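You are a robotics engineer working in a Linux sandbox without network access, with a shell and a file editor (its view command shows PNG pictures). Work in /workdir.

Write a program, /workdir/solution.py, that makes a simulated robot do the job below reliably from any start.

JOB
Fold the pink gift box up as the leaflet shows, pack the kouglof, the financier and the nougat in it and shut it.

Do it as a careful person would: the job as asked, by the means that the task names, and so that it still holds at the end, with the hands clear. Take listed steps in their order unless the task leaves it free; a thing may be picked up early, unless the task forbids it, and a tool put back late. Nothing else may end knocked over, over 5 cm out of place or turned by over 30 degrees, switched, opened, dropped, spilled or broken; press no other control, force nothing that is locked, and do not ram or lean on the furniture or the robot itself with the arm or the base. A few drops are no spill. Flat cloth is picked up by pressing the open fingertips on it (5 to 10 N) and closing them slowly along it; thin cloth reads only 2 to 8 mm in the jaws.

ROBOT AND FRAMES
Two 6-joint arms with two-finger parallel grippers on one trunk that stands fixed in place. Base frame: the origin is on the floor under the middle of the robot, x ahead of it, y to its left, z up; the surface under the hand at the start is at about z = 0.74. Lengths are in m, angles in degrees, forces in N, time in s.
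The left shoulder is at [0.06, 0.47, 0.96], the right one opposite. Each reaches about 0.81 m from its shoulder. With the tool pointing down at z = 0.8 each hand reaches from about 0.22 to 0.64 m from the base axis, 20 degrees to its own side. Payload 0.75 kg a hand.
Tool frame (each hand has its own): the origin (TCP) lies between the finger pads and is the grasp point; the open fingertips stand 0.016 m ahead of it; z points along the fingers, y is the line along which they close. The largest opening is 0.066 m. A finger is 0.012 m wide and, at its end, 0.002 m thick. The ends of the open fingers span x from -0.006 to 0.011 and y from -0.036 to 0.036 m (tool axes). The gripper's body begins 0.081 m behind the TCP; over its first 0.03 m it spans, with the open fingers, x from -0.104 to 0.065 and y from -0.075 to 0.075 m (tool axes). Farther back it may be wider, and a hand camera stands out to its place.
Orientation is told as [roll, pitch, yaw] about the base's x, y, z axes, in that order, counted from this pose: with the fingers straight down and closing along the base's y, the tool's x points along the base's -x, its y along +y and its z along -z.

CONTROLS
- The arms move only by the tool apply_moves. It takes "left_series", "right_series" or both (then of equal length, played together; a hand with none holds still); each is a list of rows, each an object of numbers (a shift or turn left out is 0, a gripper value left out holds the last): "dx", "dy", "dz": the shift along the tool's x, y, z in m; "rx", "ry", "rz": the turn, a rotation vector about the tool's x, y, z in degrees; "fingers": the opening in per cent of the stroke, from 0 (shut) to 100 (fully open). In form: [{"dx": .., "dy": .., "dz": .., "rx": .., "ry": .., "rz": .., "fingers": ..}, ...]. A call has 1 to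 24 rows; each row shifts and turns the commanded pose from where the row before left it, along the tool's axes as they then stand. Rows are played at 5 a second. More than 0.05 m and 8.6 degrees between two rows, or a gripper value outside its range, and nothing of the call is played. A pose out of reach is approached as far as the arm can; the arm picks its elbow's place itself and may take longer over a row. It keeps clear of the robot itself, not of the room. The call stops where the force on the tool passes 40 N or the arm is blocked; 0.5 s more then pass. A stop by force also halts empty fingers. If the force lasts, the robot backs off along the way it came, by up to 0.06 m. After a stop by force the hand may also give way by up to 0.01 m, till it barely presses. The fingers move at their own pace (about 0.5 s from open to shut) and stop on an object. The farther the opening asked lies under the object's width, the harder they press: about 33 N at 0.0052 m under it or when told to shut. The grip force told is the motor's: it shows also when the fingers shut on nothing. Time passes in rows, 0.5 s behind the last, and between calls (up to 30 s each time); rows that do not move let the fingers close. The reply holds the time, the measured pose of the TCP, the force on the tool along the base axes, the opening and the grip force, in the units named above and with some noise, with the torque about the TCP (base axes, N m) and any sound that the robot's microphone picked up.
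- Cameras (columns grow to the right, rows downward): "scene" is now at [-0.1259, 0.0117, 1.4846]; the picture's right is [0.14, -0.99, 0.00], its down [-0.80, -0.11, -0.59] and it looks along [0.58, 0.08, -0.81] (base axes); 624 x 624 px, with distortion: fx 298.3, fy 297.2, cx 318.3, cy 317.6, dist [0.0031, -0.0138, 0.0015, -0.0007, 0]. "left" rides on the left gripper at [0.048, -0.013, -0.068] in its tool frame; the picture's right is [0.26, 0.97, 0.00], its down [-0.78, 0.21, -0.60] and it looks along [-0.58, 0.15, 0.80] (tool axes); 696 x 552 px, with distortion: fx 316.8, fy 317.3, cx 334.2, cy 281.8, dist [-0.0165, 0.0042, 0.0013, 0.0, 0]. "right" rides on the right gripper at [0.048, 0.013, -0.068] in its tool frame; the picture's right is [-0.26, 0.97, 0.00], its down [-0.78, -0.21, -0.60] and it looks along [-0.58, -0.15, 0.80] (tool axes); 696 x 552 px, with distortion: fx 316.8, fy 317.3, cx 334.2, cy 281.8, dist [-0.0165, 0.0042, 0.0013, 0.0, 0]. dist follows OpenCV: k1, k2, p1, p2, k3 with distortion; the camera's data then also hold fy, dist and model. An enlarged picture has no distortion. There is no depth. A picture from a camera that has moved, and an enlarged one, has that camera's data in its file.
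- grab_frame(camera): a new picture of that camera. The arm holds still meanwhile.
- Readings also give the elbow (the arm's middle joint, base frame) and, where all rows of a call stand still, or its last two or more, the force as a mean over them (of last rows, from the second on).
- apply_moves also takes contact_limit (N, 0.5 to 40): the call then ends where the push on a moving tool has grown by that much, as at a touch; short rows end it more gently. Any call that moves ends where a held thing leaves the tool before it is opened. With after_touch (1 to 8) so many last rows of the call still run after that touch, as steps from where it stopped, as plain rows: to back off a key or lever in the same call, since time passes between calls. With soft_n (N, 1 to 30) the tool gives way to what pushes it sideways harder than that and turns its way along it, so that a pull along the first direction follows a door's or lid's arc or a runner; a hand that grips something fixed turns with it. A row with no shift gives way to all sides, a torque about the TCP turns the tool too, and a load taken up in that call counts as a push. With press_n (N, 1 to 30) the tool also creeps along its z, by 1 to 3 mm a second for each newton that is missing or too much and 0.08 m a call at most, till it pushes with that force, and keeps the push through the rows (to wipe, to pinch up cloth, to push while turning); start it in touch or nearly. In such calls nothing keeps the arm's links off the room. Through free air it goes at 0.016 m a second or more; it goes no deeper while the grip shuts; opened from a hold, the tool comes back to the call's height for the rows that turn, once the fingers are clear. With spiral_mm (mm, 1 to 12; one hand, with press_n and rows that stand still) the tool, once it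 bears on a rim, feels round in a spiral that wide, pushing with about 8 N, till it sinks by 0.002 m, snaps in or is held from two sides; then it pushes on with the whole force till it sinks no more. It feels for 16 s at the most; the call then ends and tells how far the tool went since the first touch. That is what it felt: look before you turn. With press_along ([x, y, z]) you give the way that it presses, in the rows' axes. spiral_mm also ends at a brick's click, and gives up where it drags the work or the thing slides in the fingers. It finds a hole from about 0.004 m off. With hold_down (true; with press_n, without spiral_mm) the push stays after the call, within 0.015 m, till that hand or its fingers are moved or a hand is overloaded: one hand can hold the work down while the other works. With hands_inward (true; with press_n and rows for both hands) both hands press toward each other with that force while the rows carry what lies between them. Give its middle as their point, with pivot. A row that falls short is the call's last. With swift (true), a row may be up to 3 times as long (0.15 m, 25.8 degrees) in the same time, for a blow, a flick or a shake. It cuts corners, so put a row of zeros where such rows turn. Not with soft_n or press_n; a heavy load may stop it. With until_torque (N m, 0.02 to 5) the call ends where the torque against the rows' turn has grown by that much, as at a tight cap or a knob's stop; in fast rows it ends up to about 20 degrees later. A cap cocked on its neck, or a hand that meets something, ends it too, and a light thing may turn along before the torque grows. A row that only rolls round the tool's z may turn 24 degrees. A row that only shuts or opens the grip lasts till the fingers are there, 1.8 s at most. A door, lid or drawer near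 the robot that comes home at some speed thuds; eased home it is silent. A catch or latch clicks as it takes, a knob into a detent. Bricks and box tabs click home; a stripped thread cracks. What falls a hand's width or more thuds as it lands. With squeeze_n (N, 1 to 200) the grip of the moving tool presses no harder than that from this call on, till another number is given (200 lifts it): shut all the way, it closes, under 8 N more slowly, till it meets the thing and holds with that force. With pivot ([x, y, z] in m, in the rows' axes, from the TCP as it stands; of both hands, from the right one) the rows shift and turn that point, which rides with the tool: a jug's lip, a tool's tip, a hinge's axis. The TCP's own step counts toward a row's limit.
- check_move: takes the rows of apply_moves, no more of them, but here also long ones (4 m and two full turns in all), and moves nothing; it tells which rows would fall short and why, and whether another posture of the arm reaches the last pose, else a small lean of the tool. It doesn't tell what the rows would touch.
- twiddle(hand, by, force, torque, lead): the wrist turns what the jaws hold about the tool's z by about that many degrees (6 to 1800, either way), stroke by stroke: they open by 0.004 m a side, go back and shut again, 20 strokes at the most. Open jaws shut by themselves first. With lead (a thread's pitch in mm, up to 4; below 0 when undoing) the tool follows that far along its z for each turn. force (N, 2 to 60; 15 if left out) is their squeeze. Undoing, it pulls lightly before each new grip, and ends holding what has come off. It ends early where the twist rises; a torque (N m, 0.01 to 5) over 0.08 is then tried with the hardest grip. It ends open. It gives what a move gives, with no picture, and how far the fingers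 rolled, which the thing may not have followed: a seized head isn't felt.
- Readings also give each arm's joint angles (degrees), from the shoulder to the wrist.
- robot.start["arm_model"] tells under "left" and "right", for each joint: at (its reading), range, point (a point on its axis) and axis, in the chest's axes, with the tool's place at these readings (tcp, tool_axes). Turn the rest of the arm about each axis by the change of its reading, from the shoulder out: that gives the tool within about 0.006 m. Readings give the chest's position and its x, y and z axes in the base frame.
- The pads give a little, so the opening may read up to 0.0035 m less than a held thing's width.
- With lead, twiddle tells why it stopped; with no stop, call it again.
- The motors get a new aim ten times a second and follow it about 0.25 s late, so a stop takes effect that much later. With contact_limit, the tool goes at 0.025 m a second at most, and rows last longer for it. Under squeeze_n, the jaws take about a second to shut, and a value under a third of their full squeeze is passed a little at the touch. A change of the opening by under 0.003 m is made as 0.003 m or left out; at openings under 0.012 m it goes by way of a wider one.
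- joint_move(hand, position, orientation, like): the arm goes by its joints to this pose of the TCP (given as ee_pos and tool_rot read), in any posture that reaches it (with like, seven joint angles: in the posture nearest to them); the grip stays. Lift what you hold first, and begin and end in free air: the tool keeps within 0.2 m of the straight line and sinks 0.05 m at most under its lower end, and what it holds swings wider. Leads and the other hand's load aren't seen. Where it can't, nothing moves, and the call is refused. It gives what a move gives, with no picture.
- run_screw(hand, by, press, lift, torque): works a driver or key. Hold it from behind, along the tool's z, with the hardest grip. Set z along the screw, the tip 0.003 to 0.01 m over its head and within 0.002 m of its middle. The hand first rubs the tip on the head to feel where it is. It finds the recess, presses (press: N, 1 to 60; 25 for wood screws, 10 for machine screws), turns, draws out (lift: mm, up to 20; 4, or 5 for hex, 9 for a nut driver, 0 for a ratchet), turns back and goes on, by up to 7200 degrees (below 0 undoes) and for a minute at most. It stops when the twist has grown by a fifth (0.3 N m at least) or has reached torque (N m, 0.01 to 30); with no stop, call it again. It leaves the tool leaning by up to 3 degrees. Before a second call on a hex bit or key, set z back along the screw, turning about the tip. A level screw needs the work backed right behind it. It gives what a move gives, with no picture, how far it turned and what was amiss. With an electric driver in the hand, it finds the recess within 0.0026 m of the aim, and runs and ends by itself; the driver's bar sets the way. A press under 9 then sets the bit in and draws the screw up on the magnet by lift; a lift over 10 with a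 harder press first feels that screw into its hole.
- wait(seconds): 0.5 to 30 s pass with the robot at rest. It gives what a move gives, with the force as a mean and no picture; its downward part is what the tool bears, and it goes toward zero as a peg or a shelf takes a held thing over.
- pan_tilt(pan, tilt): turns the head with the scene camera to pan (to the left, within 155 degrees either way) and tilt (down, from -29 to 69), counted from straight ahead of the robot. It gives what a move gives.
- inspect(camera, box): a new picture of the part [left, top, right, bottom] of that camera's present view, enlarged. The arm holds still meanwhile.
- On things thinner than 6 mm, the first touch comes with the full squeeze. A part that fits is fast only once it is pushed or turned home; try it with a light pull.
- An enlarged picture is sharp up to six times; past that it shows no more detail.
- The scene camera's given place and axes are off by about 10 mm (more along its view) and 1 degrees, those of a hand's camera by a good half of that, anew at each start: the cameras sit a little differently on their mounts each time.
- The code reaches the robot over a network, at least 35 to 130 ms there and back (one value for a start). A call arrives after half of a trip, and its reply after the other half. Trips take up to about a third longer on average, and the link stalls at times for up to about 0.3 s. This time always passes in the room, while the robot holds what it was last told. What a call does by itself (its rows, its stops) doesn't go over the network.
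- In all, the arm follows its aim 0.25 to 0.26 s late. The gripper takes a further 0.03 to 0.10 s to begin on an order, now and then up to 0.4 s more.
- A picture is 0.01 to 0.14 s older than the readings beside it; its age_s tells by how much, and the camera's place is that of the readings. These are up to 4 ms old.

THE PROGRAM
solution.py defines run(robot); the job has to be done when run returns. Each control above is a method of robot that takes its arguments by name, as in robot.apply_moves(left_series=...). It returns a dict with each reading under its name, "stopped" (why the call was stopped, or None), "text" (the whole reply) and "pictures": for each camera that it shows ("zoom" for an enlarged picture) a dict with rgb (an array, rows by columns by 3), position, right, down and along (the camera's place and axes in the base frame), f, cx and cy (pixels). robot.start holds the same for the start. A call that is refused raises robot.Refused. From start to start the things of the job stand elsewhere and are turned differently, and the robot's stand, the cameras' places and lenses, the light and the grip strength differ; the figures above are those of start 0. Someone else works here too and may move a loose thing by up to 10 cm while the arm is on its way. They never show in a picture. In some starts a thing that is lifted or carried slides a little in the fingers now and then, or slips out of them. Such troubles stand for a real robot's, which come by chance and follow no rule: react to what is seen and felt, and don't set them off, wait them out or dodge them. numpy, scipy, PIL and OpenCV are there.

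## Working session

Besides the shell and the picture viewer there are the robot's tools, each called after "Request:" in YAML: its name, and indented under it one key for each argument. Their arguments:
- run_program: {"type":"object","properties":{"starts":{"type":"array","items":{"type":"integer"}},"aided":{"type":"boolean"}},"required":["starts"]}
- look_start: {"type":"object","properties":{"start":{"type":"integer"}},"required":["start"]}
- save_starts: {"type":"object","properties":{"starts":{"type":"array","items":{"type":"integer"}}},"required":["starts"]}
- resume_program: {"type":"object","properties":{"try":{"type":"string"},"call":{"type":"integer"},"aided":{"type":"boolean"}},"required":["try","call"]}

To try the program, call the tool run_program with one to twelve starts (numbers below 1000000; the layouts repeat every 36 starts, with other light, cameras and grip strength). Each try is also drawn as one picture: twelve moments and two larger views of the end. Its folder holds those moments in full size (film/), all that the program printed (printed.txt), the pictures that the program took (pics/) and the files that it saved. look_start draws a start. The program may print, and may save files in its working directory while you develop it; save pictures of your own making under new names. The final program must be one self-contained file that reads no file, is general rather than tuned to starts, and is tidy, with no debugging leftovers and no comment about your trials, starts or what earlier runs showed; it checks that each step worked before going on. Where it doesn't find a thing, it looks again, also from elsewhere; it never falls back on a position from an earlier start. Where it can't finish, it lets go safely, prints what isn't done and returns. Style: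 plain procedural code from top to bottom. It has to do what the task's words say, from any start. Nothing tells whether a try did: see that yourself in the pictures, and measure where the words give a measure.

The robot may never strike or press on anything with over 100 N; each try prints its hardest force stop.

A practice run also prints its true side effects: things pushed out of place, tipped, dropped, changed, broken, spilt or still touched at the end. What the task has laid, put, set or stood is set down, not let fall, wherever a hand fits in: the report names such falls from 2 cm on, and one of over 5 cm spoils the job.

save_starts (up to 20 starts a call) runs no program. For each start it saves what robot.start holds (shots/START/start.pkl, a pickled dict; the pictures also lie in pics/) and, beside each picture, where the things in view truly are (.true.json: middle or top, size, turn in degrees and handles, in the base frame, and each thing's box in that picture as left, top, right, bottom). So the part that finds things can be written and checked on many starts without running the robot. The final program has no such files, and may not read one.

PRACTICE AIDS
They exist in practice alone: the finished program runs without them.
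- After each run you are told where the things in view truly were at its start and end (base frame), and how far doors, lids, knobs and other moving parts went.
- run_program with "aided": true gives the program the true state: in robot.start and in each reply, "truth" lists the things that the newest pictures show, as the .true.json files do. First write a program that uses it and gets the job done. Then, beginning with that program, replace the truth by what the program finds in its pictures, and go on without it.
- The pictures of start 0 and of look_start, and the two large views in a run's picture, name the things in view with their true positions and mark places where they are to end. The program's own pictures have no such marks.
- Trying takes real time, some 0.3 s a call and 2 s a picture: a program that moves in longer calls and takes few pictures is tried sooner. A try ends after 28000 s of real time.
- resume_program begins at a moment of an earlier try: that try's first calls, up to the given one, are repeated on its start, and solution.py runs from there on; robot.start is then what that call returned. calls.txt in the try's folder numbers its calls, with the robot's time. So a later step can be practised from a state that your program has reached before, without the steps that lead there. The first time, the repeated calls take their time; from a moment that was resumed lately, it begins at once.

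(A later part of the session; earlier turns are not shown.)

```bash
cd /workdir/src; wc -l *.py; cat e_fold.py
```

```text
   328 a_base.py
   407 b_see.py
   137 bz_things.py
   117 c_cal.py
    36 chk.py
    80 cy_station.py
   118 cz_room.py
   190 d_ops.py
    16 data.py
    17 data2.py
   143 dbg.py
    61 dry.py
   385 e_fold.py
    25 evo.py
    12 exn.py
   261 f_pack.py
   326 g_job.py
    22 lay.py
    14 mv.py
     4 off.py
    16 remark.py
    10 sheet.py
    23 smap.py
    19 sum.py
    11 v1.py
    13 vw.py
  2791 total


# ---------------------------------------------------------------- folding

LID_PARTS = ("lid", "flap", "left wing", "right wing")


def level(hand, w, edge, reach, shove):
    """Press both open fingertips down, the outer one on the table; return the elevation and depth at which both bear."""
    def outer_share():
        axis = np.cross(w((1, 0), 90, 0).pose[0] - w((0, 0), 90, 0).pose[0], Z)
        return 1000 * np.array(state.reading[hand + "_moment"]) @ axis / (OPEN / 2)

    arrive(hand, w((edge + 5, 8), 86, OPEN, 1))
    idle, depth = outer_share(), -2
    move(hand, w((edge + 5, 0.5), 86, OPEN, 1), w((edge + 5, 0.5), 86, OPEN, 1, (0, -2)),
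         *[w((reach, 0.5), 86, OPEN, 1, (-shove, -n)) for n in (3, 6, 9, 12, 14, 16, 18)], step=3)
    for elevation in np.arange(86, 91, 0.5):
        move(hand, w((reach, -1.5 - depth), elevation, OPEN, 1, (-shove, -20)), step=3)
        if outer_share() - idle < -0.4 * force(hand)[2] < -6:
            break
        depth += np.clip((23 - force(hand)[2]) / 4, 0, 2) - (force(hand)[2] > 32)
    return elevation, depth


def tip_up(hand, name, frame, edge, top=130):
    """Pinch a flat panel between its edge and the card behind its crease, and tip it so that its edge stays off the table.

    If the other hand holds the box, the outer finger is first drawn against the edge, which gives it a deeper bite.
    """
    w = crease_frame(*frame)
    reach, shove = (edge - 2, 4) if state.holds else (edge + 5, 0)
    heel, span = reach - OPEN, edge - reach + OPEN
    elevation, depth = level(hand, w, edge, reach, shove)
    move(hand, *[w((heel, 1.5 - depth), elevation, 49, -1, (-shove, -21), span)] * 4, step=2, squeeze_n=18)
    for elevation in np.arange(94, top + 1, 4):
        move(hand, w((heel, 2 - depth), elevation, 47, -1, (-shove, -21 - shove / 2), span - 2), angle=3)
        if gap(hand) < 48.5:
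            break
        if elevation in (98, top):
            rest(4)
        depth += np.clip((24 - force(hand)[2]) / 8, -1, 1)
    held = gap(hand)
    move(hand, w((heel, 2), elevation, held, -1), w((heel, 9), elevation, OPEN, -1, width=held), squeeze_n=200)
    move(hand, w((heel, 30), elevation, OPEN, -1), w((heel, 50), 90, OPEN, -1))
    state.box[name] = 20
    look({name: (0, 36)})


def lift_lid():
    """Hook the flap's edge, pinch the lid and swing it up, which sets the back wall well off the table."""
    w, flap = crease_frame("back", 0, 180), state.box["flap"]
    edge = chain_point((157.5, 0), (51.8, flap))

    def hooked(share):
        elevation = 78 - 25 * share
        tip = chain_point((57.8, 28 * share), (99.7, 20 * share), (51.8, flap + 6 * share))
        return w(tip - polar(edge[1] + 8 * share, elevation), elevation, OPEN, 1, (-2, 0.5))

    def pinched(back, lid, opening, newtons=0, reach=83, tip=0):
        point = chain_point((57.8, back), (reach, lid)) + polar(1.5 * tip, back + lid - 90)
        return w(point, back + lid, opening, tip, polar(newtons, back + lid + 90))

    arrive("left", w((edge[0] + 10, 4), 78, OPEN, 1), 0, 45)
    move("left", w((edge[0] + 8, 0), 78, OPEN, 1), w((edge[0] - 4, 0), 78, OPEN, 1, (-2, 0)), step=4)
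    move("left", *[hooked(share) for share in steps(0, 1, 0.05)])
    move("left", pinched(28, 20, OPEN, 2, 113, 1), pinched(28, 20, OPEN, 2, 83, 1), step=8)
    move("left", pinched(28, 20, 3, 0, 83, 1), *[pinched(28, 20, 0)] * 3)
    if gap("left") < 0.8:
        raise Trouble("the lid is not between the fingers")
    move("left", *[pinched(back, lid, 0, newtons, 97) for back, lid, newtons in ((60, 14, 3), (80, 12, 4), (100, 10, 5))],
         step=12, angle=5)
    rest(4)
    move("left", pinched(75, 5, 0, 1, 97), pinched(50, 4, 0, 0, 97), step=20)
    move("left", pinched(50, 4, 50, 0, 97), w(polar(228, 52), 62, 50))
    state.box.update(back=48, lid=5)
    look({"back": (0, 75), "lid": (-15, 30), "flap": (0, 36)})


def overfold_back():
    """Reach in behind the lid, down to the back wall, and push that wall over."""
    w, back = crease_frame("back", 0, 180), max(state.box["back"], 46)
    entry = min(48, state.box["back"] + 0.7 * state.box["lid"] - 4)

    def behind(radius, angle, elevation, newtons=0, frame=w):
        return frame(polar(radius, angle) + polar(3.5, angle - 90), elevation, 45, -1, polar(newtons, angle + 90))

    def plan(offset, elevation):
        aside = crease_frame("back", offset, 180)
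        return [behind(228, entry + 4, elevation + 2, 0, aside), behind(226, entry, elevation, 0, aside),
                behind(192, entry, elevation - 2, 0, aside), behind(165, 62, 60, 1), behind(135, 74, 56, 2)]

    keys = plan(*easiest("left", plan, (0, -30), (64, 70, 76), ignore=LID_PARTS))
    travel("left", keys[0])
    move("left", *keys[1:], behind(110, 78, 52, 2), w(polar(57.8, back) + (9, 28), 52, 40, -1), step=20)
    move("left", w(polar(57.8, back) + (5, 5), 52, 40, -1), behind(47, back + 10, 54, 3), step=6)
    move("left", *[behind(46, a, np.interp(a, (60, 95, 147), (55, 58, 63)), np.interp(a, (60, 95, 147), (4, 5, 12)))
                   for a in steps(back + 10, 147, 5)], step=5)
    insist("left")
    rest(11)
    move("left", behind(50, 120, 60, 3), behind(50, 95, 58), behind(55, 75, 55), step=10)
    move("left", backed(here("left"), 130))
    clear_hands()
    state.box.update({"back": 86, "lid": -24, "flap": 14, "left back ear": -21, "right back ear": -21})
    look({"back": (30, 100), "lid": (-45, 15), "flap": (-10, 36), "left back ear": (-45, 0), "right back ear": (-45, 0)})


def fold_front():
    """Hook the front wall's edge with the outer finger and fold the wall over."""
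    start = state.box["front"]

    def plan(offset, side):
        w = crease_frame("front", offset, 0, side)

        def hooked(angle):
            depth = np.interp(angle, (20, 50), (start - 2, 15))
            tip = polar(57.3, angle) - polar(depth, 78) if angle < 78 else polar(57.3 - depth, angle)
            return w(tip + polar(1.5, angle - 90), np.interp(angle, (90, 145), (78, 66)),
                     np.interp(angle, (50, 90), (OPEN, 40)), 1,
                     polar(np.interp(angle, (20, 45, 90, 147), (3, 4, 6, 9)), max(angle, 55) + 90))

        entry = [w((66, 7), 78, OPEN, 1), w((64, 2), 78, OPEN, 1), w((52, 2), 78, OPEN, 1, (-2, 0))]
        return (entry if start < 40 else [hooked(start - 20)] * 3) + [hooked(angle) for angle in steps(start, 147, 4)]

    keys = plan(*easiest("left", lambda *how: plan(*how)[::4], (55, 45, 35), (-8, 0, -16, 8, -24), ignore=["front"]))
    arrive("left", keys[0], 0, 70)
    move("left", *keys[1:3], step=3)
    move("left", *keys[3:], step=5)
    insist("left")
    rest(11)
    move("left", *[key(*k.pose, k.opening) for k in keys[-2:-18:-3]])
    move("left", backed(here("left"), 40))
    state.box.update({"front": 87, "left front ear": -14, "right front ear": -14})
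    look({"front": (0, 100), "left front ear": (-24, 3), "right front ear": (-24, 3)},
         {"left front ear": 0, "right front ear": 0})


def fold_ear(hand, wall):
    """Poke an ear round into the box with the shut fingertips."""
    name, out, front = hand + " " + wall + " ear", -HANDS[hand], 1 if wall == "front" else -1
    start = state.box[name]

    def behind(angle, how, clear=0, newtons=0):
        axes, shift = placements({**state.box, name: angle})[name]
        away = -placements({**state.box, name: max(angle, 10)})[name][0][:, 2]
        azimuth, swerve, tilt, camera = how
        azimuth = front * (swerve * angle / 140 - azimuth)
        rise = np.interp(angle, (-5, 40, 70, 140), (0, 14, 14, -3)) * (wall == "back")
        return key(shift + axes @ vec(out * 141, -front * (70 + rise), -4) + clear * away,
                   stance(azimuth if out > 0 else 180 - azimuth, tilt, camera), 0, axes[:, 2] * newtons)

    # At a back ear the hand has to pass the lid's wing, which it does best with its fingers' narrow sides toward it.
    stances = {"front": ((25, 10, -5), (25, 50, 0), (38, 30, 46, 20, 54), range(0, 360, 45)),
               "back": ((10, -5, -20), (25, 0), (46, 40, 52), (270, 240, 135, 90))}
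    how = easiest(hand, lambda *how: [behind(start, how, 18)] + [behind(angle, how) for angle in (max(start, 10), 60, 130)],
                  *stances[wall], ignore=[name])
    arrive(hand, behind(start, how, 18), 60, 0)
    move(hand, *[behind(a, how, 0, np.interp(a, (0, 140), (1, 3))) for a in steps(start, 140, 8)], step=6)
    rest(9)
    move(hand, *[behind(a, how) for a in steps(140, 85, 12)], behind(80, how, 8))
    move(hand, backed(here(hand), 60))
    state.box[name] = 85
    look({wall: (55, 100), name: (-30, 115)})


def side_frame(hand, plan, spins=(0,)):
    """The frame across a side wall's crease in which the hand has most room for plan(frame)."""
    def frame(camera, lean, spin):
        return crease_frame(hand + " outer", -4 - lean / 3, camera, -lean * np.sign(camera), spin)

    strip = [hand + part for part in (" outer", " top", " inner", " front ear", " back ear")]
    return frame(*easiest(hand, lambda *how: plan(frame(*how)), (90, -90), (8, 0, 16, 24, -8), spins, ignore=strip))


def raise_side(hand):
    """Hook the side strip's end with the outer finger and bend the strip up."""
    edge, height = chain_point((65, 0), (55.8, state.box[hand + " inner"])) * (1, 0.25)

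    def plan(w):
        entry = [w((edge + 9, height + 4), 66, OPEN, 1), w((edge + 7, height), 66, OPEN, 1),
                 w((edge - 9, height), 66, OPEN, 1, (-2, 0))]
        return entry + [
            w(polar(radius, angle), 66 - angle / 6, np.interp(angle, (35, 80), (OPEN, 45)), 1, polar(3, max(angle, 50) + 90))
            for radius, angle in ((104, 8), (95, 20), (85, 35), (76, 50), (72, 65), (72, 80), (72, 91))]

    w = side_frame(hand, plan)
    keys = plan(w)
    arrive(hand, keys[0], 0, 60)
    move(hand, *keys[1:], step=6)
    rest(5)
    move(hand, w(polar(72, 70), 53, 45, 1), w(polar(80, 42), 55, 45, 1), step=10)
    move(hand, backed(here(hand), 70))
    state.box.update({hand + " outer": 38, hand + " top": 1, hand + " inner": 38})
    look({hand + " outer": (0, 60), hand + " inner": (0, 70)})


def square_back(hand):
    """Pinch an ear and use it as a lever to stand the sagging back wall upright."""
    name, out, start = hand + " back ear", -HANDS[hand], state.box["back"]

    def spot(angle, ear):
        axes, shift = placements({**state.box, "back": angle, name: ear})[name]
        return shift + axes @ vec(out * 134, 78, CARD / 2), axes

    def plan(slant, sign):
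        def pinched(angle, opening, newtons=0, ear=97):
            point, axes = spot(angle, ear)
            return key(point, tool_axes(axes @ vec(out * sin(slant), cos(slant), 0), sign * axes[:, 2]), opening,
                       newtons * unit(spot(angle + 1, ear)[0] - point))

        # The ear is turned well in first, so that its corner comes down on the floor and not on the side wall.
        return [backed(pinched(start, 30, 0, 90), 55), pinched(start, 30, 0, 90), pinched(start, 0),
                *[pinched(94, 0, 12)] * 2, pinched(88, 0), pinched(88, 24, 0, 92)]

    keys = plan(*easiest(hand, plan, (20, 10, 30, 0, 35), (1, -1), ignore=[name]))
    arrive(hand, keys[0], 0, 20)
    move(hand, keys[1], step=15)
    grip(hand, 15)
    move(hand, *keys[2:5], step=3, angle=4)
    rest(8)
    move(hand, *keys[5:], keys[6], backed(keys[6], 70), step=15, squeeze_n=200)
    state.box["back"] = 87
    look({"back": (70, 95), hand + " outer": (0, 60)})


def crease_top(hand):
    """Stand a side wall up, and fold its narrow top down with the ends of the shut fingers."""
    outer, top = state.box[hand + " outer"], state.box[hand + " top"]

    def plan(w):
        def behind(angle, newtons):
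            point = polar(np.interp(angle, (outer, 92), (63, 68.5)), angle) - polar(TIP_HALF_WIDTH, 136)
            return w(point, 46, 0, 0, polar(newtons, angle + 90))

        def pressed(angle, wall, elevation, newtons, heading):
            ridge = chain_point((58.1, wall), (6.9, max(top, angle)))
            return w(ridge + polar(1.6, elevation), elevation, 0, 0, polar(newtons, heading))

        return [behind(outer - 12, 0), *[behind(angle, 3) for angle in np.linspace(outer, 92, 4)],
                *[pressed(*how) for how in ((0, 90, 46, 10, 220), (15, 90, 46, 22, 222), (35, 90, 55, 25, 232),
                                            (55, 90, 68, 24, 252), (70, 88, 80, 24, 268), (92, 87, 92, 27, 270))]]

    w = side_frame(hand, plan, (90, -90, 60, -60))
    keys = plan(w)
    arrive(hand, keys[0], 50, 0)
    move(hand, *keys[1:5], step=6)
    settle(hand, 1.2, along(1, 0, 0))
    move(hand, *[k for k in keys[5:-1] for _ in range(2)], step=3, angle=3)
    settle(hand, 1.5, Z)
    move(hand, keys[-1], keys[-1], step=3, angle=3)
    insist(hand, 4)
    rest(6)
    move(hand, w((-3, 63), 90, 0), w((10, 100), 80, 0), step=10)
    state.box.update({hand + " outer": 53, hand + " top": 53})
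    look({hand + " outer": (20, 85), hand + " top": (0, 80)})


def roll_over(hand):
    """Roll a side wall's inner half over the ears, squeeze it until its tab is over the slot, and stroke it down."""
    def plan(w):
        def rolled(angle, reach, elevation):
            tip = vec(-6, 59) + polar(reach, angle) + polar(1.5, angle - 90)
            return w(tip, elevation, (1 - tip[0]) / sin(elevation), -1, polar(3, angle + 90) - (4, 0))

        rolling = [w((62, 30), 42, OPEN, 1), *[w(polar(48, a), 42, OPEN, 1, polar(2.5, a + 90)) for a in (48, 68)],
                   w((1, 46), 46, 60, 1, (-4, 0)),
                   *[rolled(*how) for how in ((180, 28, 55), (200, 28, 60), (220, 30, 68), (235, 34, 79), (245, 42, 88))]]
        return (rolling if state.box[hand + " outer"] < 80 else [w((-3.5, 70), 90, 36)]) + [w((1.5, 11), 90, 28, 1, (-2, 0))]

    w = side_frame(hand, plan)
    keys = plan(w)
    arrive(hand, keys[0], 50, 0)
    move(hand, *keys[1:], step=5, angle=4)
    move(hand, *[w((1.5, 11), 90, opening, 1, (0, 1)) for opening in (20, 14, 10) for _ in range(3)],
         *[w((-3.5, 11), 90, 0)] * 4, squeeze_n=20)
    move(hand, *[w((-3.5, 11), 90, 0)] * 4, *[w((-3.5, 7), 90, 0, 0, (0, -12))] * 7, step=1.5, squeeze_n=5)
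    move(hand, w((-3.5, 7), 90, 14), w((-3.5, 7), 90, 26), w((-3.5, 80), 90, 26), w((10, 110), 80, 26), squeeze_n=200)
    parts = [hand + part for part in (" outer", " top", " inner")]
    state.box.update(zip(parts, (90, 80, 99)))
    look({parts[0]: (40, 92)}, dict(zip(parts, (52, 46, 68))))


def click_home(hand):
    """Press on a side wall's top until its tab is in the slot."""
    def plan(w):
        return [w((-6, 72), 86, 0), w((-6, 62), 86, 0), *[w((-6, 58), 86, 0, 0, (0, -n)) for n in (8, 16, 22, 22)]]

    w = side_frame(hand, plan, (90, -90, 60, -60))
    keys = plan(w)
    arrive(hand, keys[0], 30, 0)
    move(hand, *keys[1:], step=3)
    move(hand, keys[1], w((0, 100), 80, 0), step=12)
    state.box.update({hand + " top": 86, hand + " inner": 93})
    look({hand + " outer": (40, 92)})


def wing_frame(hand, slant, sign):
    """A function that gives waypoints at a wing's crease, for a hand that slants from that crease by `slant`.

    It takes the front fingertip's place (outward, forward), the angle by which the jaws are turned
    forward about the crease, and the opening.
    """
    out = -HANDS[hand]
    axes, shift = placements(state.box)["lid"]
    origin, outward, upward, ahead = shift + axes @ vec(out * 97.3, 168, CARD / 2), out * axes[:, 0], axes[:, 1], axes[:, 2]

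    def waypoint(place, angle, opening, push=(0, 0)):
        along_jaws, across = outward * cos(angle) + ahead * sin(angle), ahead * cos(angle) - outward * sin(angle)
        return key(origin + outward * place[0] + ahead * place[1] - across * opening / 2,
                   tool_axes(along_jaws * sin(slant) + upward * cos(slant), sign * across), opening,
                   outward * push[0] + ahead * push[1])

    return waypoint


def bend_wing(hand):
    """Take a wing of the lid loosely between the fingers and turn it forward, as far as the arm reaches."""
    start = state.box[hand + " wing"]

    def plan(top, *how):
        w = wing_frame(hand, *how)

        def straddled(angle, opening):
            return w(polar(16, angle) + polar(opening / 2, angle + 90), angle, opening)

        return [straddled(start, 44), *[straddled(angle, 8) for angle in (start, *steps(start, top, 12))],
                straddled(0.7 * top, 8), straddled(0.57 * top, 30)]

    how = easiest(hand, plan, (92, 80), (45, 35, 60), (1, -1), ignore=[hand + " wing"])
    keys = plan(*how)
    arrive(hand, keys[0], 60, 0)
    move(hand, *keys[1:-2], step=8)
    rest(2)
    move(hand, *keys[-2:], backed(keys[-1], 60))
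    state.box[hand + " wing"] = 0.6 * (how[0] - 17)
    look({hand + " wing": (0, 80)})


def pinch_wing(hand):
    """Roll a bent wing over onto the lid and pinch it there, so that it stays folded."""
    start = state.box[hand + " wing"]

    def plan(*how):
        w = wing_frame(hand, *how)

        def rolled(angle, reach):
            tip = polar(reach, angle) + polar(1.5, angle - 90) + (4, 0)
            behind_lid = np.interp(angle, (55, 80, 115, 140), (2.5, 8, 8, 2.5))
            return w(tip, 0, tip[1] + behind_lid, polar(3, angle + 90) * (1, 0))

        return [w((58, 10), 0, 14), w((38, 12), 0, 14.5), rolled(start, 33),
                *[rolled(angle, 35) for angle in steps(start, 160, 15)], w((-32, 11), 0, 12.5)]

    keys = plan(*easiest(hand, plan, (60, 50, 70, 40), (1, -1), ignore=[hand + " wing", "lid"]))
    arrive(hand, keys[0], 40, 0)
    move(hand, *keys[1:6], step=6)
    move(hand, *keys[6:], step=6, squeeze_n=12)
    rest(8)
    move(hand, *[key(*k.pose, k.opening) for k in keys[-2:-8:-1]], backed(keys[-7], 70), squeeze_n=200)
    state.box[hand + " wing"] = 100
    look({hand + " wing": (0, 125)})


def bend_flap(hand):
    """Take the lid's flap loosely between the fingers and turn it forward."""
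    lid, start = state.box["back"] + state.box["lid"], state.box["flap"]

    def plan(offset, camera, side):
        w = crease_frame("back", offset, camera, side)

        def straddled(leaning, angle, opening):
            return w(vec(0, 57.8) + chain_point((99.7, leaning), (16, angle)), leaning + angle, opening)

        return [straddled(lid, start, 44), straddled(lid, start, 8),
                *[straddled(np.interp(angle, (start, 75), (lid, 42)), angle, 8) for angle in steps(start, 108, 12)],
                straddled(55, 72, 8), straddled(62, 58, 30)]

    keys = plan(*easiest(hand, plan, (10, -20, -50), (180, 0), (0, 15, -15), ignore=LID_PARTS))
    arrive(hand, keys[0], 60, 0)
    move(hand, *keys[1:6], step=8)
    move(hand, *keys[6:-2], step=8)
    rest(2)
    move(hand, *keys[-2:], backed(keys[-1], 60))
    state.box.update(lid=-25, flap=47)
    look({"lid": (-50, 10), "flap": (0, 80)})
```

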